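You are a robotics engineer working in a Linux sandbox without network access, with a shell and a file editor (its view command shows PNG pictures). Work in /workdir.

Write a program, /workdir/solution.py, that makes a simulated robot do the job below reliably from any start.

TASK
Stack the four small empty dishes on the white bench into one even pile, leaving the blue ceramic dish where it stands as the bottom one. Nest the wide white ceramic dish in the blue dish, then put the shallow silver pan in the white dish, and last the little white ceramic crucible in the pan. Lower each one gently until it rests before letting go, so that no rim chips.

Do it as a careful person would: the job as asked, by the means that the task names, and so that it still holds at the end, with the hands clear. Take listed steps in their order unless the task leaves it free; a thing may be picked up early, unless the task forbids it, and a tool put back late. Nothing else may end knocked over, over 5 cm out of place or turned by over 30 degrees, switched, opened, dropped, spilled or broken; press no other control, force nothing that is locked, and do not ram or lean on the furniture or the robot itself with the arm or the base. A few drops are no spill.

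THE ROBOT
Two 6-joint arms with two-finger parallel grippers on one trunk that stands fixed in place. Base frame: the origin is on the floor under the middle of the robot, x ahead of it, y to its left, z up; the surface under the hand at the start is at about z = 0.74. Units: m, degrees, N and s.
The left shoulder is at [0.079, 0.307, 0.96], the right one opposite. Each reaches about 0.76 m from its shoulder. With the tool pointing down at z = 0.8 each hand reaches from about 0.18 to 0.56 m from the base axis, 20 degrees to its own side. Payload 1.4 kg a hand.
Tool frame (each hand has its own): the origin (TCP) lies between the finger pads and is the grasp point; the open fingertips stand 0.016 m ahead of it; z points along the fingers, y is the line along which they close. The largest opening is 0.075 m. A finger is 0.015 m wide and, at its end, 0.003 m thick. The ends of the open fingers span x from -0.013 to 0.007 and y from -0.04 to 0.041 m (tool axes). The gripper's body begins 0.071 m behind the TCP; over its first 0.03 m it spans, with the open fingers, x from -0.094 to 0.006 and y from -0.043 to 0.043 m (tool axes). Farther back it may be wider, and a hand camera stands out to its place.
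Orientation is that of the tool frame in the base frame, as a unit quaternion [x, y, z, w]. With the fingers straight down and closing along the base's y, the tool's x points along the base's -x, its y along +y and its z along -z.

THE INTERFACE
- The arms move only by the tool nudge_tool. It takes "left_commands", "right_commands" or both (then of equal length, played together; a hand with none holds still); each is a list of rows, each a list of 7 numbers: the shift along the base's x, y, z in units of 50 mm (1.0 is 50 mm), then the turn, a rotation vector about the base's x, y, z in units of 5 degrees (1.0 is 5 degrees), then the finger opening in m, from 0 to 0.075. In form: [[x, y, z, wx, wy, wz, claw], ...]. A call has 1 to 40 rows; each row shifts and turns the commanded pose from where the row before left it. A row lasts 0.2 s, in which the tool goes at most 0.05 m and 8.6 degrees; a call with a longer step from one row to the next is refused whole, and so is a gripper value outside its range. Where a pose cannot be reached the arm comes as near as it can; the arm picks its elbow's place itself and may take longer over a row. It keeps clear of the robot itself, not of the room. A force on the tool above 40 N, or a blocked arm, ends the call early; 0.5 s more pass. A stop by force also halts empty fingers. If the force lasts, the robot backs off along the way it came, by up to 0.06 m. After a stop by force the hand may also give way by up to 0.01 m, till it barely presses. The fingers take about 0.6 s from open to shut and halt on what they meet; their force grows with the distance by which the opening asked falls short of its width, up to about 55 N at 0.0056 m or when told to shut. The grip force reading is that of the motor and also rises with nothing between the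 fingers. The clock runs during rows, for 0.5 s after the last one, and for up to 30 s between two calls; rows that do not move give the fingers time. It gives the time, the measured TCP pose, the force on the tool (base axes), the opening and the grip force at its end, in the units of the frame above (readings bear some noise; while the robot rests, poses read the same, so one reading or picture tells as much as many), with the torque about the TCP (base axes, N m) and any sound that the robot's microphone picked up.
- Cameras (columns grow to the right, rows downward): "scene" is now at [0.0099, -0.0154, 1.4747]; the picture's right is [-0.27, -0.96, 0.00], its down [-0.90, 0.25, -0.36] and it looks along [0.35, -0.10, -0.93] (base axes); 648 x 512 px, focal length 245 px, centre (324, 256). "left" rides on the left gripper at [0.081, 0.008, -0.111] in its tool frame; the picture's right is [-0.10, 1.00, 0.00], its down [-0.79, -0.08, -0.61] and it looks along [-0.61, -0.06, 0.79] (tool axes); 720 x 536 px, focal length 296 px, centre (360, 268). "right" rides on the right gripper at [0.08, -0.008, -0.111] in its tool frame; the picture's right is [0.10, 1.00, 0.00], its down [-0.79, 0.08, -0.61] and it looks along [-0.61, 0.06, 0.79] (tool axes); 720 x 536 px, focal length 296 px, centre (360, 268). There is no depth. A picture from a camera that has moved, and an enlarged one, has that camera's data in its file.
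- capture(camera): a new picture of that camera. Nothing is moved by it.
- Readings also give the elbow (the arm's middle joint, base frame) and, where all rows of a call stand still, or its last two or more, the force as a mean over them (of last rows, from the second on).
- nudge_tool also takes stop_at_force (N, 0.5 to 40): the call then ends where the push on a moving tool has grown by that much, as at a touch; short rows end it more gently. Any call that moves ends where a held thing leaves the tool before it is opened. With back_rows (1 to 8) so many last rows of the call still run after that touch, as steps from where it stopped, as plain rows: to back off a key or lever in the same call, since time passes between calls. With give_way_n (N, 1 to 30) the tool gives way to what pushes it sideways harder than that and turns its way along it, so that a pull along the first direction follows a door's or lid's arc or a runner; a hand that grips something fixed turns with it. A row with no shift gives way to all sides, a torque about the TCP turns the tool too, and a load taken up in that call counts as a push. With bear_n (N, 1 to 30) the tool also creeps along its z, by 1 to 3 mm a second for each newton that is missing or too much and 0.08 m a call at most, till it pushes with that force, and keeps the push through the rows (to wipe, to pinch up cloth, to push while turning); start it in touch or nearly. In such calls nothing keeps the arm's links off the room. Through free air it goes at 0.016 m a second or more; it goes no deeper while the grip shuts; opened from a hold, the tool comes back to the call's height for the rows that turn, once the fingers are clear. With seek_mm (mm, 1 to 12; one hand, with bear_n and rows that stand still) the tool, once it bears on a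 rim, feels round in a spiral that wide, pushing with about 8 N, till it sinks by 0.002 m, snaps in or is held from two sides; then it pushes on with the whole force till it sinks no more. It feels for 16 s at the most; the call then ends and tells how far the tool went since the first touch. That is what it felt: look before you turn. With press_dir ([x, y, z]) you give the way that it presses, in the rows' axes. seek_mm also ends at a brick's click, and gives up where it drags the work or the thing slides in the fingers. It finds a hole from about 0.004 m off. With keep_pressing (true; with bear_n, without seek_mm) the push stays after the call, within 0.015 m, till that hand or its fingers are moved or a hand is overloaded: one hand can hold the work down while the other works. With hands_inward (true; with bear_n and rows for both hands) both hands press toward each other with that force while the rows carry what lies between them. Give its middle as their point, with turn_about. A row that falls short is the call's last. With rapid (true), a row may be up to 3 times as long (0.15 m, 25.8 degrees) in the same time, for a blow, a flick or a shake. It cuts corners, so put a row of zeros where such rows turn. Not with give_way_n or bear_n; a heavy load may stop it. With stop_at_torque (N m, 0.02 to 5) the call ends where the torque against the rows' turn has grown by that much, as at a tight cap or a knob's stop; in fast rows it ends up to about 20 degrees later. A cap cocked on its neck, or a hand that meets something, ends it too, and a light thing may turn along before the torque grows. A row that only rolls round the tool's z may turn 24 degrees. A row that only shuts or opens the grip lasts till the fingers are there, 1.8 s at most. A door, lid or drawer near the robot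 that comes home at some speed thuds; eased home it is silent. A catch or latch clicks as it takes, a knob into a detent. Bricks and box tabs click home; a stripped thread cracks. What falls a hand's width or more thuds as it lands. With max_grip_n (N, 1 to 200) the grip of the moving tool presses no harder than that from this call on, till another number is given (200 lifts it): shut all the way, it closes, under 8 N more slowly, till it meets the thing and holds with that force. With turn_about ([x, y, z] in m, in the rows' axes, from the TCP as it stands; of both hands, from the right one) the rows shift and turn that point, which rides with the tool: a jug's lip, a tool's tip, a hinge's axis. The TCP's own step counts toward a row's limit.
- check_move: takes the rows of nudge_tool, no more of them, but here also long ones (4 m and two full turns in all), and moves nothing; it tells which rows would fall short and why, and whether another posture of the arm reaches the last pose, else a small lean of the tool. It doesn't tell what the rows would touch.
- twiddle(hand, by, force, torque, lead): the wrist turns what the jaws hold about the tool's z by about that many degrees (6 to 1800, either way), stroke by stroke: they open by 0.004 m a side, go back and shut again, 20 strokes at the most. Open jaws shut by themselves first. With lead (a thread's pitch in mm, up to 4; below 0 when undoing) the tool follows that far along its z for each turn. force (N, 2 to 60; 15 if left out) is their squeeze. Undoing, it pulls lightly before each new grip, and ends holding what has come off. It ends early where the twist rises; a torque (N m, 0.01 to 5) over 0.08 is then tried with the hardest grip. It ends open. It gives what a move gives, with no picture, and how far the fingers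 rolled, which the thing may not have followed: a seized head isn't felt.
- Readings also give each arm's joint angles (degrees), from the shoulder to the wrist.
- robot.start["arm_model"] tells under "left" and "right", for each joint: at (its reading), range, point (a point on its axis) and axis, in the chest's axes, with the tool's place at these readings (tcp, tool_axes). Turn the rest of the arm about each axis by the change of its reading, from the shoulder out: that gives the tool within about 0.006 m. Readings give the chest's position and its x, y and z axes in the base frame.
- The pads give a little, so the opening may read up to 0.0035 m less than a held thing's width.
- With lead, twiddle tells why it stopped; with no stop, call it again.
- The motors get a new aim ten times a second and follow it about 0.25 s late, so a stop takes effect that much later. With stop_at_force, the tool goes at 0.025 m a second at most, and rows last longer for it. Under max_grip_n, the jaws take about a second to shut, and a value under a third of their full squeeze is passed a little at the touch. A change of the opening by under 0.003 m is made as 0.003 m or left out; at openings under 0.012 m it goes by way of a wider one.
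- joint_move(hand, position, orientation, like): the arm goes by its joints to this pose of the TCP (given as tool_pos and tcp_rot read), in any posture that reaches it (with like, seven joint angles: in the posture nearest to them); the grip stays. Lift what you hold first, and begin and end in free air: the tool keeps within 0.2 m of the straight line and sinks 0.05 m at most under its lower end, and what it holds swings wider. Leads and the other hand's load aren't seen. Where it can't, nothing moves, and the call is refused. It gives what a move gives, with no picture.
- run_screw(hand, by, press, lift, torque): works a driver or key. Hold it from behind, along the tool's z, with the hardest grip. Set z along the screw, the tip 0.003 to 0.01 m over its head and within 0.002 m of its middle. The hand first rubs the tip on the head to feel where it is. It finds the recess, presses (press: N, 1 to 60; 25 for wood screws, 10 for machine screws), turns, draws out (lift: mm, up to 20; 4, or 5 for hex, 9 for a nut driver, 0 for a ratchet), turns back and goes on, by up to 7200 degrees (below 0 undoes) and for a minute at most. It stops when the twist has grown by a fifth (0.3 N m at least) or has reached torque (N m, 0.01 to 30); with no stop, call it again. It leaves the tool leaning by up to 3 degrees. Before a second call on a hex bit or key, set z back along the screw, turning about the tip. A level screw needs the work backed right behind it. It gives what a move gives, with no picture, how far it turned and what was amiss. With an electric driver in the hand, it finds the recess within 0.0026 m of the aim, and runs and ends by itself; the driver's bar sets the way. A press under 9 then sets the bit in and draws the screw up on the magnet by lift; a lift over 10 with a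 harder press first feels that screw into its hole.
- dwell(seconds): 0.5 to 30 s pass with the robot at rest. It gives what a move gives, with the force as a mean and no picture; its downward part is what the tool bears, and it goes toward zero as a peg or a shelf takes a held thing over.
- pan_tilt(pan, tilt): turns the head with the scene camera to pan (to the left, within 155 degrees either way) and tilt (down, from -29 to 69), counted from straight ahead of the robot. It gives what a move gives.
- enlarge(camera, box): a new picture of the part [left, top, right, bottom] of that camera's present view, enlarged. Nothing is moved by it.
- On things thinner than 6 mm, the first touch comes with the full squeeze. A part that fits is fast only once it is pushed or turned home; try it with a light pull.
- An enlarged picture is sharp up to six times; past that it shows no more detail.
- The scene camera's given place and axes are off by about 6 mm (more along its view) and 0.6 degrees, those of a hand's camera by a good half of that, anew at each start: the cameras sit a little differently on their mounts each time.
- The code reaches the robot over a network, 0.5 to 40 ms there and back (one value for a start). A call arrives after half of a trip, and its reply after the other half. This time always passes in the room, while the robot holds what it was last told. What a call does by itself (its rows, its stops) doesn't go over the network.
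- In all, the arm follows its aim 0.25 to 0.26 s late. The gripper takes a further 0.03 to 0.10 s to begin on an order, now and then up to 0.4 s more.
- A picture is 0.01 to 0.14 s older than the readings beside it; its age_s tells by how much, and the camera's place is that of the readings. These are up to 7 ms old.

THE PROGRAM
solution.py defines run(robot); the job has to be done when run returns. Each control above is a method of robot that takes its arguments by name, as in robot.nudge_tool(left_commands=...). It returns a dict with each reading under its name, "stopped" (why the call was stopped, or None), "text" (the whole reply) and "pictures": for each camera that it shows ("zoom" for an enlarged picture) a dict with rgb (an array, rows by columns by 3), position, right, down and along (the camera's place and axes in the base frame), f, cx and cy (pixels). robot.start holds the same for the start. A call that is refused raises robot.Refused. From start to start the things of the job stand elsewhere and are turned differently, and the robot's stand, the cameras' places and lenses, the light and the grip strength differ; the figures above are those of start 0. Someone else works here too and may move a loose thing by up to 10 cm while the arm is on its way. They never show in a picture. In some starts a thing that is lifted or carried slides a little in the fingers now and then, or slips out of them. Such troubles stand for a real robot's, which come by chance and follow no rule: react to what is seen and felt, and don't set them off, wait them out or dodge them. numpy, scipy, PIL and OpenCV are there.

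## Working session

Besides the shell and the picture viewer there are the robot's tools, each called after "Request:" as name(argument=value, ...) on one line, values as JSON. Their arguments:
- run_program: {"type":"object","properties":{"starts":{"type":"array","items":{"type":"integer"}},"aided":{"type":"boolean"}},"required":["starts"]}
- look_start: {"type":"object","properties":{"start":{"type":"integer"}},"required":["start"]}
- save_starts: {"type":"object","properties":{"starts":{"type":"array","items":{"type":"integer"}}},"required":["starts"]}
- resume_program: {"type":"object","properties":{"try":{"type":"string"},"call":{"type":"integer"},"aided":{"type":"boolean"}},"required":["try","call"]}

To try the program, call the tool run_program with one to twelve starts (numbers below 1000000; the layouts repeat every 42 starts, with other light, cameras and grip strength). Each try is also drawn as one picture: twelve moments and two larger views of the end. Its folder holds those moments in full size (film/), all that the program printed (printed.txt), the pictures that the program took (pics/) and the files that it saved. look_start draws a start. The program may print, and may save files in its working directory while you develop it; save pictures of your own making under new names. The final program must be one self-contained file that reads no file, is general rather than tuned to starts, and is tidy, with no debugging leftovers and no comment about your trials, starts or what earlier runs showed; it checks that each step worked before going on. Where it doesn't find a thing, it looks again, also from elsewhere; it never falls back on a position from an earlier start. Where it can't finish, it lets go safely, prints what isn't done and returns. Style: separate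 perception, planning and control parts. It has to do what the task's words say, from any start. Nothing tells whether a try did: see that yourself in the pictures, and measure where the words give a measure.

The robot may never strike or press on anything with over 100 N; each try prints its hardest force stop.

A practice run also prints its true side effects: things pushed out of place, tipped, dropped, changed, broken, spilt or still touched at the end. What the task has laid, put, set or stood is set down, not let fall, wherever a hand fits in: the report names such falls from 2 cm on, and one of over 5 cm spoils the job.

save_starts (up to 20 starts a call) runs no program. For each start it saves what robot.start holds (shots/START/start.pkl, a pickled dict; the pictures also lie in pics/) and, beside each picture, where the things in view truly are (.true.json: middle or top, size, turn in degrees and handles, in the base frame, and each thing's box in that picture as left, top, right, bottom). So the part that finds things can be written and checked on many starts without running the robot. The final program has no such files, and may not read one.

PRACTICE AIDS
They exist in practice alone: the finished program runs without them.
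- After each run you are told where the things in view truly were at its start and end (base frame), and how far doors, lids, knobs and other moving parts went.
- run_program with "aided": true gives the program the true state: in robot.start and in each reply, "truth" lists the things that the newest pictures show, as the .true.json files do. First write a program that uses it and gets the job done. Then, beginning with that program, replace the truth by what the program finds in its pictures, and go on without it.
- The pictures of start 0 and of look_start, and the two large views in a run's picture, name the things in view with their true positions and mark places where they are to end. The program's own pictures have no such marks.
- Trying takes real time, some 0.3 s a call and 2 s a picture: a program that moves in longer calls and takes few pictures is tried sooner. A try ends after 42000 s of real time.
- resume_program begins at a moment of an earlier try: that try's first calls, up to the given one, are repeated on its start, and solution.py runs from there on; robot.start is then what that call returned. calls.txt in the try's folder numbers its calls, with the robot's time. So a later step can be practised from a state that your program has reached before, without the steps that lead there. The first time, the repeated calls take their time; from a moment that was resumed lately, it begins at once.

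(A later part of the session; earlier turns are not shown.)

```bash
cd /workdir && cat src/c_survey.py src/d_plan.py
```

```text
def bench_grid(step, height=BENCH):
    """Points over the part of the bench that the arms can reach, as rows (x) by columns (y)."""
    xs, ys = np.meshgrid(np.arange(0.26, 0.78, step), np.arange(-0.8, 0.8, step), indexing='ij')
    return np.stack([xs, ys, np.full_like(xs, height)], -1)


def ring_peaks(view, shape, keep=4, step=0.0015):
    """The places on the whole bench where the picture shows most of a rim of this size."""
    plane = bench_grid(step, BENCH + shape.height)
    plane = plane[:, view.shows(view.project(plane)).any(0)]
    colours, shown = view.colours(plane), view.shows(view.project(plane))
    total = np.zeros(shown.shape, np.float32)
    for edge in shape.edges[:2]:
        slope_x, slope_y = np.gradient(cv2.GaussianBlur(colours @ np.float32(edge.tint), (0, 0), 0.7))
        for x, y, _ in spokes(UP, 40):
            votes = np.float32(squash(-2.5 * (slope_x * x + slope_y * y)) * shown)
            inward = np.float32([[1, 0, -y * edge.radius / step], [0, 1, -x * edge.radius / step]])
            total += edge.weight * cv2.warpAffine(votes, inward, votes.shape[::-1])
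    peaks = np.argwhere(total == ndimage.maximum_filter(total, 9))
    return [Dish(shape, plane[tuple(peak)], UP) for peak in peaks[np.argsort(-total[tuple(peaks.T)])[:keep]]]


def colour_of_bench(view):
    grid = bench_grid(0.004)
    middle = (np.abs(grid[..., 0] - 0.48) < 0.06) & (np.abs(grid[..., 1]) < 0.4) & view.shows(view.project(grid))
    return np.median(view.colours(grid)[middle], 0)


def tone(view, points, bench_colour):
    """The median colour at these points, as a share of the bench's."""
    return np.median(view.colours(points.reshape(1, -1, 3))[0], 0) / bench_colour


def wall_is_blue(view, dish, bench_colour, outside):
    """Whether the near wall is blue on its outside, or else the far wall on its inside."""
    shape, radial = dish.shape, spokes(dish.axis, 72)
    facing = radial @ unit((view.eye - dish.centre) * [1, 1, 0])
    radial = radial[facing > 0.7] if outside else radial[facing < -0.7]
    shares = np.array([0.55, 0.65, 0.75] if outside else [0.25, 0.35, 0.45])[:, None, None]
    wall = dish.centre + radial * (shape.radius + (shape.foot - shape.radius) * shares)
    red, _, blue = tone(view, wall - dish.axis * shape.height * shares, bench_colour)
    return blue > 1.1 * red


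def has_its_colour(view, dish, bench_colour):
    shape = dish.shape
    rings = np.concatenate([spokes(dish.axis, 24) * share for share in (0.3, 0.6, 0.85)])
    colour = tone(view, dish.centre + shape.radius * rings, bench_colour)
    if shape in (BLUE, WHITE) and wall_is_blue(view, dish, bench_colour, False) != (shape is BLUE):
        return False
    return shape.shade[0] < colour.mean() < shape.shade[1] and (shape is BLUE or colour.max() < 1.3 * colour.min())


def sanding_tables(view, bench_colour):
    """The sander's table, if it shows: it juts out over the bench from under a pink disc in a black guard."""
    grid, ring = bench_grid(0.004, BENCH + 0.213)[50:], spokes(heading(0), 24)
    inner, outer, guard = (view.colours(grid[:, :, None] + radius * ring[ring[:, 2] > -0.3]) / bench_colour
                           for radius in (0.04, 0.064, 0.08))
    red, green, blue = np.moveaxis(np.concatenate([inner, outer], 2), -1, 0)
    pink = np.clip((red - green - np.abs(green - blue)) / 0.1, 0, 1).mean(2)
    score = ndimage.gaussian_filter(pink - guard.mean((2, 3)), 1)
    disc = grid.reshape(-1, 3)[score.argmax()]
    return [Block(disc + [-0.152, -0.082, -0.05], disc + [0.1, 0.082, -0.02])] if score.max() > 0.25 else []


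class Survey:
    """What the head camera shows: the even part of the pile, the loose dishes, the open bench and the fixtures."""
    STEP = 0.002

    def __init__(self, wide, close_ups, hand_views=()):
        self.wide, self.close_ups, self.hand_views = wide, close_ups, hand_views
        self.grid, self.bench_colour = bench_grid(self.STEP), colour_of_bench(wide)
        self.pile, self.loose = [], {}
        for shape in PILE:
            self._add(shape)
        self.room = self._open_bench()
        self.back = self._back_line()
        self.blocks = sanding_tables(wide, self.bench_colour)

    def dishes(self, but=None):
        return [dish for dish in (*self.pile, *self.loose.values()) if dish.shape is not but]

    def over_pile(self, dish):
        return apart(dish.centre, self.pile[0].centre) < BLUE.radius

    def _close_up(self, point):
        return min(self.close_ups, key=lambda view: abs(view.project(point)[0] - view.rgb.shape[1] / 2))

    def _on_bench(self, shape, by_hand=False):
        """The best fit of a dish that stands on the bench, or None."""
        found = []
        for view in self.hand_views if by_hand else self.close_ups:
            bench_colour = colour_of_bench(view) if by_hand else self.bench_colour
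            for peak in ring_peaks(view, shape):
                dish = refine(view, peak, self.dishes(), lean=0.1 if by_hand else 0.02)
                if dish.sure() and has_its_colour(view, dish, bench_colour):
                    found.append(replace(dish, centre=view.at_height(dish.centre, BENCH + shape.height), axis=UP))
        found = [dish for dish in found if all(other.distance(dish.sole()) > shape.foot / 2 for other in self.dishes())]
        return max(found, key=lambda dish: dish.score, default=None)

    def _in_pile(self, shape):
        """The fit of a dish in the top of the pile, or None."""
        seat = self.pile[-1].seat_for(shape)
        view = self._close_up(seat.centre)
        dish = locate(view, seat, 0.012 if shape is PAN else 0.024, self.pile[1:], lean=0.05)
        if not (dish.sure() and has_its_colour(view, dish, self.bench_colour)):
            return None
        return replace(dish, centre=view.at_height(dish.centre, seat.centre[2]))

    def _blue_under(self, white):
        """The blue dish, if its wall shows under the white dish; else None."""
        view = self._close_up(white.centre)
        blue = standing(BLUE, view.at_height(white.centre, BENCH + BLUE.height + WHITE.seat))
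        return blue if wall_is_blue(view, blue, self.bench_colour, True) else None

    def _add(self, shape):
        if shape is BLUE:
            blue = self._on_bench(BLUE)
            white = None if blue else self._on_bench(WHITE)
            blue = blue or (white and self._blue_under(white)) or self._on_bench(BLUE, by_hand=True)
            if not blue:
                raise Unseen('the blue dish is not in sight')
            self.pile.append(blue)
            return
        nested = self._in_pile(shape) if self.pile[-1].shape is PILE[PILE.index(shape) - 1] else None
        dish = max(filter(None, (nested, self._on_bench(shape))), key=lambda fit: fit.score, default=None)
        dish = dish or self._on_bench(shape, by_hand=True)
        if dish and dish is nested and self._is_even(dish):
            self.pile.append(replace(dish, axis=UP))
        elif dish:
            self.loose[shape] = dish

    def _is_even(self, dish):
        return dish.tilt() < 1.5 * dish.shape.askew and apart(dish.centre, self.pile[:2][-1].centre) < 0.012

    def _open_bench(self):
        """For each cell of the grid, how far it is from the bench's edges and from fixtures."""
        plain = np.zeros(self.grid.shape[:2], bool)
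        for view in self.close_ups:
            logs = np.log(view.colours(self.grid) + 10)
            steep = [np.abs(ndimage.gaussian_filter(logs.mean(-1), blur, order=order))
                     for blur, order in (((0.8, 4), (1, 0)), ((4, 0.8), (0, 1)))]
            like_bench = np.abs(logs - np.log(self.bench_colour + 10)).max(-1) < 0.5
            plain |= view.shows(view.project(self.grid)) & like_bench & (np.maximum(*steep) < 0.022)
        for dish in self.dishes():
            plain |= dish.hides(self.wide.eye, self.grid.reshape(-1, 3), 0.012).reshape(plain.shape)
        plain |= ndimage.binary_fill_holes(plain)
        room = ndimage.distance_transform_edt(np.pad(plain, 1))[1:-1, 1:-1] * self.STEP
        labels, _ = ndimage.label(room > 0.02)
        return room * (labels > 0) * np.isin(labels, [labels[self._cell(dish.centre)] for dish in self.dishes()])

    def _back_line(self):
        """For each column of the grid, where fixtures begin; notches from shadows and bays behind dishes left out."""
        back = np.where(self.room.any(0), ((self.grid[..., 0] + 0.012) * (self.room > 0)).max(0), 1.0)
        return ndimage.grey_opening(ndimage.grey_closing(back, int(0.08 / self.STEP)), int(0.16 / self.STEP))

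    def room_at(self, points):
        return self.room[self._cell(points)]

    def fixture_gap(self, points):
        """How far the nearest of these points stays from what stands behind the open bench or hangs over it."""
        before_back = self.back[self._cell(points)[1]] - points[:, 0]
        return np.min([before_back, *(block.distance(points) for block in self.blocks)])

    def _cell(self, points):
        cells = np.rint((points - self.grid[0, 0])[..., :2] / self.STEP).astype(int)
        return tuple(np.clip(cells, 0, np.array(self.grid.shape[:2]) - 1).T)

    def free_spots(self, radius, but=None):
        """Points of the bench with this much clear bench all round, and how much they have."""
        spots = self.grid[::12, ::12].reshape(-1, 3)
        room = np.min([self.room_at(spots), *(dish.distance(spots) for dish in self.dishes(but))], 0)
        return spots[room > radius], room[room > radius]


# ------------------------------------------------------------------ planning

HOVER = 0.07    # height over a grip pose from which a dish is first looked at
CLEAR = 0.025   # room under a dish that is being carried
AZIMUTHS = np.radians(np.arange(-60, 61, 12))


class Kinematics:
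    """The geometry of an arm, from the robot's own model."""

    def __init__(self, model, chest):
        self.real = [k for k, axis in enumerate(model['axis']) if np.linalg.norm(axis) > 0.5]
        self.rest = np.radians(model['at'])[self.real]
        self.low, self.high = np.radians(model['range'])[self.real].T
        self.pivots = np.array(model['point'])[self.real] + chest
        self.axes = np.array([unit(model['axis'][k]) for k in self.real])
        self.place = np.array(model['tcp']) + chest
        self.turn = Rotation.from_matrix(np.array(model['tool_axes']).T).as_matrix()

    def forward(self, angles):
        """The tool's place and turn, and the Jacobian."""
        turn, shift, pivots, axes = np.eye(3), np.zeros(3), [], []
        for pivot, axis, angle in zip(self.pivots, self.axes, angles - self.rest):
            pivots.append(turn @ pivot + shift)
            axes.append(turn @ axis)
            turn = turn @ turn_by(axis * angle)
            shift = pivots[-1] - turn @ pivot
        place = turn @ self.place + shift
        return place, turn @ self.turn, np.r_[np.cross(axes, place - np.array(pivots)).T, np.array(axes).T]

    def solve(self, place, turn, angles):
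        """The joint angles for a pose, found from the given ones on; None if it is out of reach."""
        weights = np.array([1, 1, 1, 0.2, 0.2, 0.2])
        for _ in range(25):
            now, turned, jacobian = self.forward(angles)
            miss, jacobian = weights * np.r_[place - now, turn_vector(turn @ turned.T)], weights[:, None] * jacobian
            if np.linalg.norm(miss) < 2e-4:
                return angles
            step = jacobian.T @ np.linalg.solve(jacobian @ jacobian.T + 1e-4 * np.eye(6), miss)
            angles = np.clip(angles + step * min(1, 0.6 / np.abs(step).max()), self.low + 0.02, self.high - 0.02)
        return None

    def slack(self, poses):
        """The least angle by which a joint stays off its limit over these poses; -1 if one is out of reach."""
        angles, least = self.rest, np.inf
        for place, turn in poses:
            angles = self.solve(place, turn, angles)
            if angles is None:
                return -1
            least = min(least, (angles - self.low).min(), (self.high - angles).min())
        return least

    def route(self, angles, poses, step):
        """Joint angles along straight lines through the poses; None if a part is out of reach."""
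        path = []
        for place, turn in poses:
            start, turned, _ = self.forward(angles)
            twist = turn_vector(turn @ turned.T)
            count = int(np.ceil(max(np.linalg.norm(place - start) / step, np.linalg.norm(twist) / (4 * step), 1)))
            for share in np.arange(1, count + 1) / count:
                angles = self.solve(start + share * (place - start), turn_by(share * twist) @ turned, angles)
                if angles is None:
                    return None
                path.append(angles)
        return path

    def gate(self, place):
        """A place in free air between the shoulder and this one, by way of which the hand comes and goes."""
        out = unit((place - self.pivots[0]) * [1, 1, 0])
        return self.pivots[0] * [1, 1, 0] + 0.3 * out + (BENCH + 0.19) * UP


def frame(axis, toward):
    side = unit(np.cross(axis, toward))
    return np.c_[np.cross(side, axis), side, axis]


@dataclass(frozen=True, eq=False)
class Grip:
    """A dish in tool axes, and the direction in tool axes that the hand comes along, seen from above."""
    dish: Dish
    outward: np.ndarray
    merit: float = 1.0

    def pose(self, dish, azimuth):
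        """The tool pose that makes the gripped dish coincide with this one."""
        turn = frame(dish.axis, heading(azimuth)) @ frame(self.dish.axis, self.outward).T
        return dish.centre - turn @ self.dish.centre, turn

    def raised(self, height, place, turn):
        """The pose that is higher by so much; a hand that holds its dish whole draws back along its fingers."""
        way = UP if self.dish.shape.flare else turn[:, 2] / turn[2, 2]
        return place + height * way, turn

    def azimuth(self, turn):
        x, y, _ = turn @ self.outward
        return np.arctan2(y, x)


def grips_for(shape):
    """Wide dishes are pinched by the near wall, with the camera to either side.

    The crucible is taken whole; a hand that leans more reaches farther, but sees less of it.
    """
    grips = []
    if shape.flare:
        sin, cos = np.sin(shape.flare), np.cos(shape.flare)
        for side in (1, -1):
            outward, up = np.array([0, side * cos, sin]), np.array([0, side * sin, -cos])
            wall = TIP_MID - [0, 0, shape.grip_depth]
            grips.append(Grip(Dish(shape, wall + (shape.radius - shape.wall / 2) * outward, up), outward))
    else:
        for lean, merit in zip(np.radians([18, 28, 38]), (1.0, 0.9, 0.6)):
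            outward, up = np.array([-np.cos(lean), 0, np.sin(lean)]), np.array([-np.sin(lean), 0, -np.cos(lean)])
            grips.append(Grip(Dish(shape, TIP + shape.grip_depth * up, up), outward, merit))
    return grips


def stance(body, grip, dish, survey):
    """The merit and the azimuth of the best way to have this grip on the dish; no merit if there is none."""
    hand = hand_points(dish.shape.open_to)
    others = [other for other in survey.dishes(but=dish.shape) if apart(other.centre, dish.centre) > 0.04]
    best = 0.0, None
    for azimuth in AZIMUTHS:
        place, turn = grip.pose(dish, azimuth)
        poses = [grip.raised(height, place, turn) for height in (0, CLEAR, HOVER)]
        clear = min([0.03, *(other.distance(place + hand @ turn.T).min() for other in others)])
        if clear < 0.003:
            continue
        slack = body.slack([poses[0], poses[-1], (place + 0.06 * UP + 0.015 * heading(azimuth), turn)])
        gap = min(0.02, *(survey.fixture_gap(at + hand @ turn.T) for at, _ in poses))
        merit = (np.clip(slack / np.radians(40), 0, 1) ** 1.5 * (1 - 0.3 * azimuth ** 2)
                 * clear / 0.03 * np.exp((gap - 0.02) / 0.01))
        if slack > np.radians(5) and merit > best[0]:
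            best = merit, azimuth
    return best


@dataclass(frozen=True, eq=False)
class Transfer:
    """One hand's part: take the dish from one azimuth and set it down at the goal from another."""
    merit: float
    side: str
    grip: Grip
    dish: Dish
    take_from: float
    goal: Dish
    put_from: float
    base: Dish = None  # the dish of the pile that the goal is measured from; None on the bench


def transfers(bodies, dish, goal, survey):
    """All the ways in which one hand can take the dish to the goal."""
    found = []
    for side, body in bodies.items():
        for grip in grips_for(dish.shape):
            take, take_from = stance(body, grip, dish, survey)
            put, put_from = stance(body, grip, goal, survey) if take else (0, None)
            if put:
                found.append(Transfer(grip.merit * take * put, side, grip, dish, take_from, goal, put_from))
    return found


def plan_transfer(bodies, survey, shape, mishaps):
    """The next transfer of a dish: into the pile, or else to where the other hand can take it on.

    Ways that have gone wrong count for less; mishaps tells how often, by shape and hand.
    """
    def best_of(ways):
        return max(ways, key=lambda way: way.merit * 0.8 ** mishaps[shape, way.side], default=None)

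    dish = survey.loose[shape]
    base = survey.pile[0] if shape is WHITE else replace(survey.pile[1], shape=NEST)
    goal = survey.pile[-1].seat_for(shape)
    direct = best_of(transfers(bodies, dish, goal, survey))
    if direct:
        return replace(direct, base=base)
    spots, room = survey.free_spots(shape.radius + 0.03, but=shape)
    stretch = np.max([apart(spots, body.pivots[0]) for body in bodies.values()], 0)
    for spot in spots[np.argsort(stretch - np.minimum(room, shape.radius + 0.06))[:6]]:
        halt = standing(shape, spot)
        first = best_of(transfers(bodies, dish, halt, survey))
        if first and transfers(bodies, halt, goal, survey):
            return first
    raise Trouble(f'no hand can take the {shape.name} to the pile')


def carry_way(survey, grip, start, start_azimuth, end, end_azimuth):
    """A dish and its azimuth along a way low over the open bench, and over the other dishes where it meets them."""
    shape, shares = start.shape, np.linspace(0, 1, max(int(apart(start.centre, end.centre) / 0.02), 2) + 1)[1:]
    hand = hand_points(shape.open_to)

    def bowed(inward):
        way = start.centre + shares[:, None] * (end.centre - start.centre)
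        way[:-1, 0] -= inward * np.sqrt(np.sin(np.pi * shares[:-1]))
        way[:-1, 2] = min(start.centre[2], end.centre[2])
        for other in survey.dishes(but=shape):
            gap = np.maximum(apart(way, other.centre) - other.shape.radius - shape.radius - 0.03, 0)
            way[:-1, 2] = np.maximum(way[:, 2], other.centre[2] + CLEAR + shape.height - gap)[:-1]
        return [(Dish(shape, point, UP), start_azimuth + share * (end_azimuth - start_azimuth))
                for point, share in zip(way, shares)]

    def room(dish, azimuth):
        place, turn = grip.pose(dish, azimuth)
        return min(survey.room_at(dish.centre) - shape.radius, survey.fixture_gap(place + hand @ turn.T), 0.03)

    return max(map(bowed, (0, 0.02, 0.04)), key=lambda way: sum(room(*stage) for stage in way))
```

```bash
cd /workdir && cat src/e_ctl.py; cat debug.py
```

```text
# ------------------------------------------------------------------- control

class Link:
    """The robot's controls and its newest readings."""

    def __init__(self, robot):
        self.robot, self.readings = robot, robot.start

    def call(self, name, **arguments):
        try:
            reply = getattr(self.robot, name)(**arguments)
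        except self.robot.Refused as refusal:
            raise Trouble(f'{name} was refused: {refusal}') from None
        if 'left_tool_pos' in reply:
            self.readings = reply
        return reply

    def enlarge(self, camera, box):
        return View(self.call('enlarge', camera=camera, box=box)['pictures']['zoom'])


class Arm:
    """One soft arm with its gripper and camera.

    A joint only follows once its aim leads by more than its friction, it rests a
    little off its aim, and it sags under a load; all three are made up for. The read
    turn of the hand is off by some degrees; level is the correction, taken from
    dishes that are known to stand flat.
    """
    STIFFNESS = np.array([80.0, 80.0, 80.0, 10.0, 10.0, 10.0])
    FRICTION = np.radians([0.2, 0.72, 0.36, 0.3, 0.24, 0.25])
    LEAST_STEP = np.radians([0.07, 0.07, 0.1, 0.15, 0.2, 0.3])
    LOST = np.radians(3.5)  # a joint that is farther from its aim than this no longer has that aim
    SWING = np.radians(4)   # the most that a big joint turns in a row; faster links run on through their play
    DOWN = np.diag([-1.0, 1.0, -1.0])

    def __init__(self, link, side):
        start = link.readings
        self.link, self.side = link, side
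        self.body = Kinematics(start['arm_model'][side], np.array(start['chest position']))
        self.home = np.array([0.2, 0.45 if side == 'left' else -0.45, 1.0])
        self.level = np.eye(3)
        self.offset = np.zeros(6)
        self.opening = min(self.read('width'), 0.075)
        self.grip = None
        self.aim = self.sent = self.joints()
        place, turn = self.pose()
        self.lens = View(start['pictures'][side])
        self.lens.eye, self.lens.axes = (self.lens.eye - place) @ turn, self.lens.axes @ turn
        self.calibrated = False

    def read(self, name):
        return self.link.readings[f'{self.side}_{name}']

    def joints(self):
        """The joint angles, sharpened by the finer reading of the tool's place."""
        angles = np.radians(self.read('joint angles'))[self.body.real]
        place, _, jacobian = self.body.forward(angles)
        rows = jacobian[:3]
        return angles + rows.T @ np.linalg.solve(rows @ rows.T + 0.01 * np.eye(3), self.read('tool_pos') - place)

    def pose(self):
        return np.array(self.read('tool_pos')), self.level @ Rotation.from_quat(self.read('tcp_rot')).as_matrix()

    def holding(self):
        return self.grip.dish.carried_by(*self.pose())

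    def pose_for(self, goal, azimuth):
        """The pose that puts the held dish at the goal, tipped toward the robot if the reach calls for it."""
        for lean in np.radians([0, 3, 6, 10, 14]):
            pose = self.grip.pose(goal.tipped(turn_by(lean * np.cross(heading(azimuth), UP))), azimuth)
            if self.body.slack([pose]) > np.radians(12):
                break
        return pose

    def block_ahead(self):
        """The room just beyond the body of the hand, where something must be if the hand has run into a fixture."""
        place, turn = self.pose()
        hand = place + hand_points(self.opening) @ turn.T
        low, high = hand.min(0), hand.max(0)
        return Block(np.array([high[0] - 0.01, low[1], place[2] + 0.04]), np.array([1.0, high[1], place[2] + 0.15]))

    def _sag(self, angles):
        if self.grip is None:
            return 0.0
        _, turn, jacobian = self.body.forward(angles)
        lift = self.grip.dish.shape.load * UP
        return jacobian.T @ np.r_[lift, np.cross(turn @ self.grip.dish.centre, lift)] / self.STIFFNESS

    def _resume_here(self):
        """Take it that the arm's command is where the arm now is."""
        self.aim = self.joints()
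        self.sent = self.aim + self._sag(self.aim)

    def _play(self, path, **options):
        rows, sent = [], [self.sent, *(angles + self._sag(angles) for angles in path)]
        poses = [self.body.forward(angles)[:2] for angles in sent]
        for (start, turned), (place, turn), swing in zip(poses, poses[1:], np.abs(np.diff(sent, axis=0))):
            twist = np.degrees(turn_vector(turn @ turned.T))
            count = int(max(np.linalg.norm(place - start) / 0.048, np.linalg.norm(twist) / 8.4,
                            swing[:3].max() / self.SWING)) + 1
            rows += [np.r_[(place - start) / 0.05 / count, twist / 5 / count, self.opening].tolist()] * count
        for first in range(0, len(rows), 40):
            reply = self.link.call('nudge_tool', **{f'{self.side}_commands': rows[first:first + 40]}, **options)
            if reply['stopped']:
                self._resume_here()
                kind = Trouble if 'held thing' in reply['stopped'] else Blocked
                raise kind(f'the {self.side} arm stopped: {reply["stopped"]}')
        self.aim, self.sent = path[-1], sent[-1]

    def travel(self, poses, step=0.03):
        """Go through the poses along straight lines, to within a centimetre or so."""
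        path = self.body.route(self.aim, [(place, self.level.T @ turn) for place, turn in poses], step)
        if path is None:
            raise Trouble(f'a way is out of reach of the {self.side} arm')
        self._play(path)
        if np.abs(self.aim - self.joints()).max() > self.LOST:
            self.offset = np.zeros(6)
            self._resume_here()

    def creep(self, place, turn, step=0.01, learn=True):
        """Make a short move from where the arm has got to, leading each joint by its friction."""
        now = self.joints()
        goal = self.body.solve(place, self.level.T @ turn, now)
        if goal is None:
            raise Trouble(f'a pose is out of reach of the {self.side} arm')
        change = goal - now
        moving = np.abs(change) > self.LEAST_STEP
        first = np.where(moving, now + self.offset + np.sign(change) * self.FRICTION, self.aim)
        count = int(max(np.linalg.norm(place - self.pose()[0]) / step, np.abs(change).max() / 0.06)) + 1
        self._play([first + moving * change * share for share in np.linspace(0, 1, count + 1)])
        if learn:
            self.offset = np.clip(self.offset + 0.5 * moving * (goal - self.joints()), -0.04, 0.04)

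    def settle(self, place, turn, within=0.0012, step=0.01, may_touch=False):
        """Creep until the hand is there. Where it may touch something, it tries less hard and learns nothing."""
        offset = self.offset
        for attempt in range(2 if may_touch else 3):
            self.creep(place, turn, step)
            miss = np.linalg.norm(self.pose()[0] - place)
            if miss < within or (attempt and miss > 0.015):
                break
        if may_touch or miss > 0.015:
            self.offset = offset
        if miss > 0.015:
            raise Blocked(f'something holds up the {self.side} hand')

    def shift(self, by, step=0.005):
        place, turn = self.pose()
        self.creep(place + by, turn, step, learn=False)

    def set_fingers(self, opening, rows=4, **options):
        self.opening = opening
        self._play([self.aim] * rows, **options)

    def relax(self):
        """Neither press nor carry any more."""
        self.grip = None
        self._play([self.joints() + self.offset] * 2)

    def go_home(self):
        place, turn = self.pose()
        if np.linalg.norm(place - self.home) < 0.03:
            return
        self.level, gate = np.eye(3), self.body.gate(place)
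        way_out = [(place - 0.035 * turn[:, 2], turn), (gate, turn)] if place[2] < gate[2] else []
        if self.body.route(self.aim, [*way_out, (self.home, self.DOWN)], 0.03):
            self.travel([*way_out, (self.home, self.DOWN)])
            return
        angles = self.body.solve(self.home, self.DOWN, self.body.rest)
        like = np.zeros(len(self.read('joint angles')))
        like[self.body.real] = np.degrees(angles)
        self.link.call('joint_move', hand=self.side, position=self.home.tolist(), like=like.tolist(),
                       orientation=Rotation.from_matrix(self.DOWN).as_quat().tolist())
        self.aim = self.sent = angles

    def view(self, points):
        """An enlarged picture of these points from the hand camera, with the fingers marked as in the way."""
        place, turn = self.pose()
        view = self.link.enlarge(self.side, self.lens.box_around((points - place) @ turn, 12))
        view.eye, view.axes = place + turn @ self.lens.eye, self.lens.axes @ turn.T
        recess = 0.007 if self.grip and not self.grip.dish.shape.flare else 0.0  # a rim shows in front of the pads
        view.block(place + gripper_parts(self.read('width') + recess) @ turn.T)
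        return view

    def look_over_bench(self, aside):
        """A picture of this hand's half of the bench from high over its front edge."""
        self.opening = 0.02
        place = np.array([0.32, np.sign(self.home[1]) * aside, BENCH + 0.22])
        self.travel([(place, turn_by(np.radians([0, -10, 0])) @ self.DOWN)])
        return self.view(np.array([[x, place[1] + y, BENCH] for x in (0.3, 0.7) for y in (-0.35, 0.35)]))

    def level_by(self, dish):
        """Correct the hand's turn so that this dish stands flat, and give the dish as it then is."""
        place, correction = self.pose()[0], turn_onto(dish.axis, UP)
        self.level = correction @ self.level
        return replace(dish, centre=place + correction @ (dish.centre - place), axis=UP)

    def pose_before(self, spot):
        """A pose in which the camera sees the fingertips against this spot."""
        out = unit((spot - self.body.pivots[0]) * [1, 1, 0])
        turn = frame(UP, out) @ turn_by(np.radians([0, -15, 0])) @ self.DOWN
        return spot - turn @ (TIP + 0.11 * unit(TIP - self.lens.eye)), turn

    def calibrate(self, spot):
        """Find where the camera sits from the fingertips, seen against a clear spot of the bench."""
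        place, turn = self.pose_before(spot)
        self.opening = 0.06
        self.travel([(self.body.gate(place), turn), (place, turn)])
        sightings = []
        for opening in (0.06, 0.02):
            self.set_fingers(opening)
            place, turn = self.pose()
            view = self.view(place + (TIP + [[0, -0.05, 0.015], [0, 0.05, -0.03]]) @ turn.T)
            sightings.append((self.read('width'), find_fingertips(view, place, turn, self.read('width'))))
        sightings = [sighting for sighting in sightings if sighting[1] is not None]
        eye = eye_from_fingertips(sightings) if sightings else None
        if eye is not None and np.linalg.norm(eye - self.lens.eye) < 0.012:
            self.lens.eye, self.calibrated = eye, True


class Job:
    ROUNDS = 10

    def __init__(self, robot):
        self.link = Link(robot)
        self.arms = {side: Arm(self.link, side) for side in ('left', 'right')}
        self.mishaps = Counter()
        self.felt = {shape: [] for shape in PILE}  # what the hand has run into at work on each dish
        self.placed = ()  # the dishes that the next survey should show in the pile
        self.survey = None

    def run(self):
        search = False
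        for attempt in range(self.ROUNDS + 1):
            try:
                self.look_around(attempt, search)
                if len(self.survey.pile) == len(PILE) or attempt == self.ROUNDS:
                    break
                self.advance(PILE[len(self.survey.pile)])
                search = False
            except Trouble as trouble:
                print(f'Looking again: {trouble}.')
                search = isinstance(trouble, Unseen)
        stacked = len(self.survey.pile) if self.survey else 1
        missing = ', '.join(shape.name for shape in PILE[stacked:])
        print(f'Not done, not in the pile: {missing}.' if missing else 'The four dishes are in one even pile.')

    def look_around(self, attempt, search):
        """Take the hands out of the way and survey the bench; a search uses wider head turns and the hand cameras."""
        hand_views = []
        for arm in self.arms.values():
            arm.go_home()
            if search:
                hand_views.append(arm.look_over_bench((0.15, 0.35)[attempt % 2]))
                arm.go_home()
        self.link.call('pan_tilt', pan=(0, 1, -1)[attempt % 3] * (15 if search else 6), tilt=48 if search else 55)
        wide = View(self.link.call('capture', camera='scene')['pictures']['scene'])
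        patch = np.array([[x, y, BENCH] for x in (0.3, 0.72) for y in (-0.27, 0.27)])
        close_ups = [self.link.enlarge('scene', wide.box_around(patch + [0, y, 0], 0)) for y in (0.42, 0, -0.42)]
        self.survey = Survey(wide, close_ups, hand_views)

    def advance(self, shape):
        """Take the next dish into the pile, or hand it over by way of the bench."""
        doubted, self.placed = shape in self.placed, ()
        if doubted or shape not in self.survey.loose:
            raise Unseen(f'the {shape.name} does not show {"in the pile" if doubted else "anywhere"}')
        if self.survey.over_pile(self.survey.loose[shape]) and len(self.survey.dishes()) < len(PILE):
            raise Unseen(f'another dish may lie in the {shape.name}')
        self.survey.blocks += self.felt[shape]
        plan = plan_transfer({side: arm.body for side, arm in self.arms.items()}, self.survey, shape, self.mishaps)
        arm = self.arms[plan.side]
        if not arm.calibrated:
            self.calibrate(arm)
        try:
            origin = self.reach_for(arm, plan)
        except Blocked:
            self.felt[shape].append(arm.block_ahead())
            raise
        try:
            self.take(arm, plan, origin)
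            if plan.base is None:
                return self.put_on_bench(arm, plan.goal, plan.put_from)
            base = self.put_in_pile(arm, plan)
            self.placed = PILE[:PILE.index(shape) + 1]
            if shape is PAN:
                self.centre_pan(arm, base)
        except Trouble as trouble:
            self.mishaps[shape, plan.side] += 1
            if isinstance(trouble, Blocked):
                self.felt[shape].append(arm.block_ahead())
            self.give_up(arm, plan, origin)
            raise

    def calibrate(self, arm):
        spots, room = self.survey.free_spots(0.05)
        gaps = [self.survey.fixture_gap(place + hand_points(0.06) @ turn.T)
                for place, turn in map(arm.pose_before, spots)]
        stretch = apart(spots, arm.body.pivots[0] + [0.42, 0, 0])
        if len(spots):
            arm.calibrate(spots[np.argmin(stretch - 5 * np.minimum(room, 0.09) - 20 * np.minimum(gaps, 0.045))])

    @staticmethod
    def sight(arm, guess, span):
        """Measure a loose dish with the hand camera."""
        view = arm.view(np.r_[guess.bounds(span), [arm.pose()[0]]])
< truncated lines 309-339 >
...ef sight_pan(arm, base):
        """Measure the pile and the pan that lies in it."""
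        view = arm.view(np.r_[base.bounds(0.012), [arm.pose()[0]]])
        base = follow(view, base)
        pan = locate(view, base.seat_for(PAN), 0.012, [base], lean=0.05)
        if not (base.likely() and pan.likely()):
            raise Trouble('the pan does not show in the pile')
        return base, pan

    def reach_for(self, arm, plan):
        """Bring the open fingers round the dish, looking on the way; gives the dish as the hand sees it."""
        shape = plan.dish.shape
        place, turn = plan.grip.pose(plan.dish, plan.take_from)
        arm.opening = shape.open_to
        hover = plan.grip.raised(HOVER, place, turn)
        arm.travel([(arm.body.gate(place), turn), hover])
        if np.linalg.norm(arm.pose()[0] - hover[0]) > 0.025:
            raise Blocked(f'the hand does not get over the {shape.name}')
        dish = self.sight(arm, plan.dish, 0.03)
        for _ in range(4):
            place, turn = plan.grip.pose(dish, plan.take_from)
            arm.settle(place - (shape.grip_depth + 0.018) * turn[:, 2], turn, 0.003)
            before, dish = dish, self.sight(arm, dish, 0.012)
            if apart(before.centre, dish.centre) < 0.005:
                return dish
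        raise Trouble(f'the {shape.name} does not keep still')

    def take(self, arm, plan, dish):
        """Put the fingers round the dish or its wall, close them, and lift it a little."""
        shape = dish.shape
        entry = np.array([0, 0, -0.0025]) + 0.0015 * plan.grip.outward if shape.flare else np.zeros(3)
        for _ in range(5):
            place, turn = plan.grip.pose(dish, plan.take_from)
            arm.settle(place + turn @ entry, turn, 0.002, 0.006, may_touch=True)
            dish = self.sight(arm, dish, 0.008)
            place, turn = arm.pose()
            miss = (plan.grip.pose(dish, plan.take_from)[0] - place) @ turn + entry
            if (np.abs(miss[:2]) < [0.005, 0.0035]).all() and -0.005 < miss[2] < 0.0015 + 0.05 * shape.grip_depth:
                break
            if miss[2] > 0.003:
                arm.settle(place + turn @ (miss - [0, 0, miss[2] + 0.006]), turn, 0.002, may_touch=True)
        else:
            raise Blocked(f'the fingers do not get round the {shape.name}')
        if shape.flare:
            arm.opening = 0.012
            arm.shift(turn @ (miss - entry), 0.001)
        arm.set_fingers(0.0, 7, max_grip_n=shape.squeeze)
        arm.grip = replace(plan.grip, dish=dish.seen_from(*arm.pose()))
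        arm.settle(*plan.grip.raised(CLEAR, *arm.pose()), 0.005, 0.005)
        self.sight_held(arm, anew=True)

    def carry(self, arm, end, azimuth):
        way = carry_way(self.survey, arm.grip, arm.holding(), arm.grip.azimuth(arm.pose()[1]), end, azimuth)
        arm.travel([arm.pose_for(*stage) for stage in way], 0.021)

    def put_on_bench(self, arm, goal, azimuth):
        self.carry(arm, goal.moved(CLEAR * UP), azimuth)
        arm.settle(*arm.pose_for(goal.moved(CLEAR * UP), azimuth), 0.003)
        self.lower(arm, goal, azimuth, 0.018)
        self.release(arm)

    def put_in_pile(self, arm, plan):
        """Centre the dish over the pile by sight, let it down till it rests there, and let go."""
        shape, base, azimuth = plan.dish.shape, plan.base, plan.put_from
        depth, aside = plan.goal.centre[2] - base.centre[2], shape.aside * heading(azimuth)

        def over_base(height):
            return Dish(shape, base.centre + height * UP + aside, UP)

        off_camera = -arm.grip.pose(plan.goal, azimuth)[1][:, 0] * [0.025, 0.025, 0] * bool(shape.flare)
        self.carry(arm, over_base(shape.height + CLEAR).moved(off_camera), azimuth)
        base = self.find_base(arm, base)
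        for height, within in ((shape.height + 0.02, 0.005), (shape.height + 0.008, 0.002), (depth + 0.013, 0.002)):
            for _ in range(3):
                arm.settle(*arm.pose_for(over_base(height), azimuth), 0.6 * within, 0.005, height < shape.height)
                base = self.follow_base(arm, base)
                held = arm.holding()
                if apart(held.sole(), over_base(height).sole()) < within and held.tilt() < shape.askew / 2:
                    break
        allowance = np.zeros(3)
        for tolerance in np.array([0.0028, 0.0035, 0.0045, 0.007]) + shape.aside / 2:
            self.lower(arm, over_base(depth).moved(allowance), azimuth, 0.003)
            base = self.follow_base(arm, base)
            miss = arm.holding().sole() - over_base(depth).sole()
            if np.hypot(*miss[:2]) < tolerance and miss[2] < 0.0028 + tolerance / 4 and arm.holding().tilt() < shape.askew:
                self.release(arm)
                return base
            allowance = np.clip(allowance - 0.5 * miss * [1, 1, 0], -0.004, 0.004)
            arm.shift(0.008 * UP)
            arm.settle(*arm.pose_for(over_base(depth + 0.013).moved(allowance), azimuth), may_touch=True)
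            base = self.follow_base(arm, base)
        raise Blocked(f'the {shape.name} does not go down into its seat')

    def centre_pan(self, arm, base):
        """Slide the pan to the middle with the fingertips; the outer finger had no room to set it down there."""
        turn = arm.pose()[1]
        base, pan = self.sight_pan(arm, base)
        if apart(base.centre, pan.centre) < 0.003:
            return
        way = unit((base.centre - pan.centre) * [1, 1, 0])
        for height in (0.008, -0.005):
            arm.settle(pan.centre + 0.026 * way + height * UP - turn @ TIP_MID, turn, 0.002, 0.006, height < 0)
            base, pan = self.sight_pan(arm, base)
        for _ in range(6):
            miss, tips = base.centre - pan.centre, arm.pose()[0] + turn @ TIP_MID
            if miss @ way < 0.0015:
                break
            arm.shift(np.r_[miss[:2], pan.centre[2] - 0.005 - tips[2]], 0.002)
            base, pan = self.sight_pan(arm, base)
        arm.shift(0.02 * UP - 0.012 * way)

    @staticmethod
    def lower(arm, goal, azimuth, doubt):
        """Let the dish down in small steps until the hand no longer follows; the goal's height is known to doubt.

        A soft arm that bears on something slides outward, so the steps below the goal go inward as well.
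        """
        step, outward = min(0.003, doubt / 2), unit((goal.centre - arm.body.pivots[0]) * [1, 1, 0])
        stalls = 0
        for height in (doubt + 0.004, *np.arange(doubt, -doubt - 0.008, -step)):
            before = arm.holding().sole()[2]
            shift = height * UP + 0.8 * np.clip(height, -0.003, 0) * outward
            arm.creep(*arm.pose_for(goal.moved(shift), azimuth), 0.002, learn=False)
            above = arm.holding().sole()[2] - goal.sole()[2]
            stalls = stalls + 1 if before - arm.holding().sole()[2] < step / 2 else 0
            expected = above < 0.002 and doubt < 0.005
            if stalls >= (1 if expected else 2) and above - height > (0.002 if expected else 0.004):
                return
        raise Trouble(f'the {goal.shape.name} does not come to rest')

    def release(self, arm):
        grip, width = arm.grip, arm.read('width')
        arm.relax()
        for more in (0, 0.004, 0.008):
            arm.set_fingers(min(width + grip.dish.shape.let_go_by + more, 0.075), 5)
            if arm.read('grip_force') < 2:
                break
        self.back_out(arm)

    @staticmethod
    def back_out(arm):
        """Draw the fingers back along their length."""
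        arm.shift(-0.035 * arm.pose()[1][:, 2], 0.004)

    def give_up(self, arm, plan, origin):
        """Free the hand: what it still holds is set down where it came from, else on a free spot, else right below."""
        shape, spots = origin.shape, self.survey.free_spots(origin.shape.radius + 0.02, but=origin.shape)[0]
        spots = [standing(shape, spot) for spot in spots[np.argsort(apart(spots, origin.centre - [0.1, 0, 0]))[:1]]]
        for goal in (*([] if self.survey.over_pile(plan.dish) else [origin]), *spots, None):
            if arm.grip is None or arm.read('width') < 0.0008:
                arm.grip = None
                return self.back_out(arm)
            with suppress(Trouble):
                if goal is None:
                    return self.put_below(arm)
                arm.shift(0.015 * UP)
                return self.put_on_bench(arm, goal, plan.take_from)
        self.release(arm)

    def put_below(self, arm):
        held = arm.holding()
        doubt = (held.sole()[2] - BENCH + 0.02) / 2
        self.lower(arm, held.moved(-doubt * UP), arm.grip.azimuth(arm.pose()[1]), doubt)
        self.release(arm)


def run(robot):
    Job(robot).run()


# ---- debug wrapper
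import pickle, traceback
np.set_printoptions(precision=1, suppress=True, linewidth=220)
D = dict(n=0, truth={}, log=[], job=None, lines=[], brief=[])
NAMES = {'rinsing dish': BLUE, 'etching dish': WHITE, 'weighing pan': PAN, 'crucible': CRUCIBLE}
def say(*a, brief=False):
    line = f"{D['n']:3d} " + ' '.join(str(x) for x in a); D['lines'].append(line)
    if brief: D['brief'].append(line)
_print = print
def print(*a): say(*a, brief=True)
def draw(view, dishes):
    img = view.rgb.astype(np.uint8)[:, :, ::-1].copy()
    img[view.blocked] = img[view.blocked] // 4 * 3 + np.uint8([0, 25, 40])
    for d in dishes:
        for e, col in zip(d.shape.edges, [(0, 0, 255), (0, 160, 0), (255, 0, 255), (0, 140, 255), (255, 100, 0)]):
            _, uv, _, seen = outline(view, d, e, [o for o in dishes if o is not d], 60)
            for p in uv[seen & view.shows(uv)]:
                cv2.circle(img, tuple(np.rint(p * 16).astype(int)), 18, col, -1, cv2.LINE_AA, 4)
    return img
def tr(shape):
    shape = WHITE if shape is NEST else shape
    t = next((D['truth'].get(n) for n, s in NAMES.items() if s is shape), None)
    return '' if not t else f"T{np.array(t['centre'])*1000} foot {t['foot_top_z'][0]} tilt {t['tilt']}"
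def wrap(cls, name):
    def deco(f):
        old = getattr(cls, name); setattr(cls, name, lambda *a, **k: f(old, *a, **k))
    return deco
@wrap(Link, 'call')
def _(old, self, name, **k):
    D['n'] += 1; r = old(self, name, **k)
    for t in r.get('truth', []): D['truth'][t['name']] = t
    if r.get('stopped'): say('STOP', r['stopped'])
    D['log'].append(dict(kind='call', n=D['n'], name=name, args=k, text=r.get('text', '')[:1500] if name != 'enlarge' else ''))
    if 'ound' in r.get('text', ''): say('SOUND', [l for l in r['text'].split('\n') if 'ound' in l], brief=True)
    return r
_locate = locate
def locate(view, guess, span, others=(), lean=0.1):
    d = _locate(view, guess, span, others, lean)
    cv2.imwrite(f"f{D['n']:03d}_{d.shape.name[:3]}.jpg", draw(view, [d, *others]), [cv2.IMWRITE_JPEG_QUALITY, 88])
    D['log'].append(dict(kind='locate', n=D['n'], eye=view.eye, axes=view.axes, name=d.shape.name, guess=(guess.centre, guess.axis), span=span, lean=lean, fit=(d.centre, d.axis, d.score), others=[(o.shape.name, o.centre, o.axis) for o in others], truth={n: D['truth'].get(n) for n in NAMES}, f=view.focal, middle=view.middle, blocked=np.packbits(view.blocked)))
    say('  fit', d.shape.name[:5], f'{d.score:.2f}', d.centre * 1000, 'moved', (d.centre - guess.centre) * 1000, 'tilt', np.degrees(d.axis[:2]), tr(d.shape))
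    return d
@wrap(Arm, 'creep')
def _(old, self, place, turn, *a, **k):
    q0 = self.joints(); old(self, place, turn, *a, **k); p, R = self.pose()
    D['log'].append(dict(kind='creep', n=D['n'], side=self.side, q0=q0, q=self.joints(), aim=self.aim, sent=self.sent, held=self.grip and self.grip.dish.shape.name, sag=self._sag(self.aim)))
    say('    creep z', f'{p[2]*1000:.1f}', 'err', (p - place) * 1000, np.degrees(turn_vector(R @ turn.T)), 'F', self.read('ft_force'), 'w', self.read('width'))
@wrap(Arm, 'travel')
def _(old, self, *a, **k):
    old(self, *a, **k); say('    travel lead', np.degrees(self.aim - self.joints()), 'q', np.degrees(self.joints()).round().astype(int), 'off', np.degrees(self.offset))
@wrap(Arm, 'calibrate')
def _(old, self, spot):
    e = self.lens.eye; old(self, spot); say('calibrate', self.side, spot * 1000, self.calibrated, (self.lens.eye - e) * 1000, brief=not self.calibrated)
@wrap(Arm, 'set_fingers')
def _(old, self, *a, **k):
    old(self, *a, **k); say('  fingers', a, self.read('width'), self.read('grip_force'))
def true_of(shape):
    shape = WHITE if shape is NEST else shape
    t = next((D['truth'].get(n) for n, s in NAMES.items() if s is shape), None)
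    return t and (np.array(t['centre']) + [0, 0, shape.height / 2]) * 1000
def _rel(old, self, arm, *a, **k):
    r = old(self, arm, *a, **k); g = arm.grip.dish; rel = (arm.holding().centre - r.centre) * 1000
    T = true_of(g.shape) - true_of(r.shape) if D['truth'] else None
    D['log'].append(dict(kind='rel', n=D['n'], name=g.shape.name, rel=rel, true=T))
    say('  held', g.centre * 1000, np.degrees(np.arcsin(g.axis[:2])), 'level', np.degrees(turn_vector(arm.level)), f'rel {rel} true {T}'); return r
wrap(Job, 'find_base')(_rel); wrap(Job, 'follow_base')(_rel)
_follow = follow
def follow(view, guess):
    d = _follow(view, guess)
    cv2.imwrite(f"f{D['n']:03d}_{d.shape.name[:3]}.jpg", draw(view, [d]), [cv2.IMWRITE_JPEG_QUALITY, 88])
    say('  follow', d.shape.name[:5], f'{d.score:.2f}', 'moved', (d.centre - guess.centre) * 1000); return d
_sp = Job.sight_pan
def sight_pan(arm, base):
    b, p = _sp(arm, base); T = true_of(PAN) - true_of(WHITE) if D['truth'] else None
    say('  panlook', f'{b.score:.2f} {p.score:.2f}', 'rel', (p.centre - b.centre) * 1000, 'true', T, 'tips', (arm.pose()[0] + arm.pose()[1] @ TIP_MID - p.centre) * 1000); return b, p
Job.sight_pan = staticmethod(sight_pan)
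@wrap(Job, 'release')
def _(old, self, arm):
    say('RELEASE', arm.grip.dish.shape.name, tr(arm.grip.dish.shape)); old(self, arm)
@wrap(Job, 'look_around')
def _(old, self, *a):
    old(self, *a); s = self.survey
    say('SURVEY pile', len(s.pile))
    for d in s.dishes(): say('   ', d.shape.name[:5], f'{d.score:.2f}', d.centre * 1000, f'{np.degrees(d.tilt()):.1f}', tr(d.shape))
_tone = tone
def tone(view, points, bc):
    c = _tone(view, points, bc); D['log'].append(dict(kind='tone', n=D['n'], at=points.reshape(-1, 3).mean(0), count=points.size // 3, c=c)); return c
_plan = plan_transfer
def plan_transfer(*a):
    p = _plan(*a); say('PLAN', p.dish.shape.name, p.side, f'{p.merit:.2f}', np.degrees(np.arcsin(p.grip.dish.axis[:2])), np.degrees([p.take_from, p.put_from]), 'RELAY %s' % (p.goal.centre * 1000) if p.base is None else '', brief=p.base is None); return p
_run = run
def run(robot):
    try: _run(robot)
    except Exception: say(traceback.format_exc(), brief=True)
    finally:
        if D['truth']: say('END off', *(np.round((true_of(s) - true_of(BLUE))).astype(int) for s in PILE[1:]), brief=True)
        open('log.txt', 'w').write('\n'.join(D['lines']) + '\n'); pickle.dump(D['log'], open('log.pkl', 'wb')); _print('\n'.join(D['brief']))
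```

```bash
cd /workdir && sed -n 303,343p src/e_ctl.py; cat t26.py; cat brief.sh; ls runs | tail -20
```

```text
            arm.calibrate(spots[np.argmin(stretch - 5 * np.minimum(room, 0.09) - 20 * np.minimum(gaps, 0.045))])

    @staticmethod
    def sight(arm, guess, span):
        """Measure a loose dish with the hand camera."""
        view = arm.view(np.r_[guess.bounds(span), [arm.pose()[0]]])
        dish = locate(view, guess, span)
        if not (dish.likely() if np.linalg.norm(dish.centre - guess.centre) < 0.008 else dish.sure()):
            raise Trouble(f'the {guess.shape.name} is not where it was')
        return arm.level_by(dish) if guess.tilt() < 0.01 else dish

    @staticmethod
    def sight_held(arm, around=(), others=(), anew=False):
        """Measure how the dish sits in the fingers; gives the picture, which also shows the points around."""
        place, turn = arm.pose()
        view = arm.view(np.array([*arm.holding().bounds(0.015), place, *around]))
        held = locate(view, arm.holding(), 0.015, lean=0.2) if anew else recheck(view, arm.holding(), others)
        if not held.likely():
            raise Trouble(f'the {held.shape.name} is not in the fingers')
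        arm.grip = replace(arm.grip, dish=held.seen_from(place, turn))
        view.block([held.bounds(0)])
        return view

    def find_base(self, arm, guess):
        base = locate(self.sight_held(arm, guess.bounds(0.035), anew=True), guess, 0.035)
        if not base.sure():
            raise Trouble('the pile is not where it was')
        return arm.level_by(base)

    def follow_base(self, arm, base):
        base = follow(self.sight_held(arm, base.bounds(0.012), [base.moved(0.002 * UP)]), base)
        if not base.likely():
            raise Trouble('the pile is lost from sight')
        return arm.level_by(base)

    @staticmethod
    def sight_pan(arm, base):
        """Measure the pile and the pan that lies in it."""
        view = arm.view(np.r_[base.bounds(0.012), [arm.pose()[0]]])
        base = follow(view, base)
        pan = locate(view, base.seat_for(PAN), 0.012, [base], lean=0.05)
from t9 import *
import pickle,json
N={'rinsing dish':BLUE,'etching dish':WHITE,'weighing pan':PAN,'crucible':CRUCIBLE}
for run in ('023_start20','023_start33','023_start28'):
    L=pickle.load(open(f'runs/{run}/log.pkl','rb'))
    fs=sorted(glob.glob(f'runs/{run}/pics/*_zoom.json')); en=[e for e in L if e['kind']=='call' and e['name']=='enlarge']
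    for f,e in zip(fs,en):
        v=View(load(f[:-5]))
        if e['args']['camera']=='scene' or v.eye[2]<1.03: continue
        T=next(x['truth'] for x in L if x['kind']=='locate' and x['n']>e['n']); bc=colour_of_bench(v); line=f"{run} {e['n']} {e['args']['camera'][0]} f{v.focal:.0f}"
        for name,sh in N.items():
            if T[name]['foot_top_z'][0]>.745: continue
            fits=[d for d in (refine(v,p,lean=.1) for p in ring_peaks(v,sh)) if d.sure() and has_its_colour(v,d,bc)]
            if not fits: continue
            d=max(fits,key=lambda d:d.score); t=np.array(T[name]['centre']); c=v.eye+turn_onto(d.axis,UP)@(d.centre-v.eye)
            line+=f" | {sh.name[:3]} {d.score:.2f} {apart(v.at_height(d.centre,BENCH+sh.height),t)*1000:.0f} raw {apart(d.centre,t)*1000:.0f} lev {apart(c,t)*1000:.0f} {apart(v.at_height(c,BENCH+sh.height),t)*1000:.0f}"
        print(line)
#!/bin/sh
# brief.sh run from to : log without creeps and survey rows
awk -v a=$2 -v b=$3 '$1>=a && $1<=b' runs/$1/log.txt | grep -v -E "$4^\s*[0-9]+     (blue|white|pan|cruci) " | sed -E 's/ +/ /g; s/\[ /[/g; s/ \]/]/g' | cut -c1-170
020_start16
020_start17
020_start25
020_start40
021_start17
022_start1
022_start17
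022_start18
022_start19
022_start2
022_start20
022_start26
022_start29
022_start33
022_start34
022_start35
022_start36
023_start20
023_start28
023_start33
```

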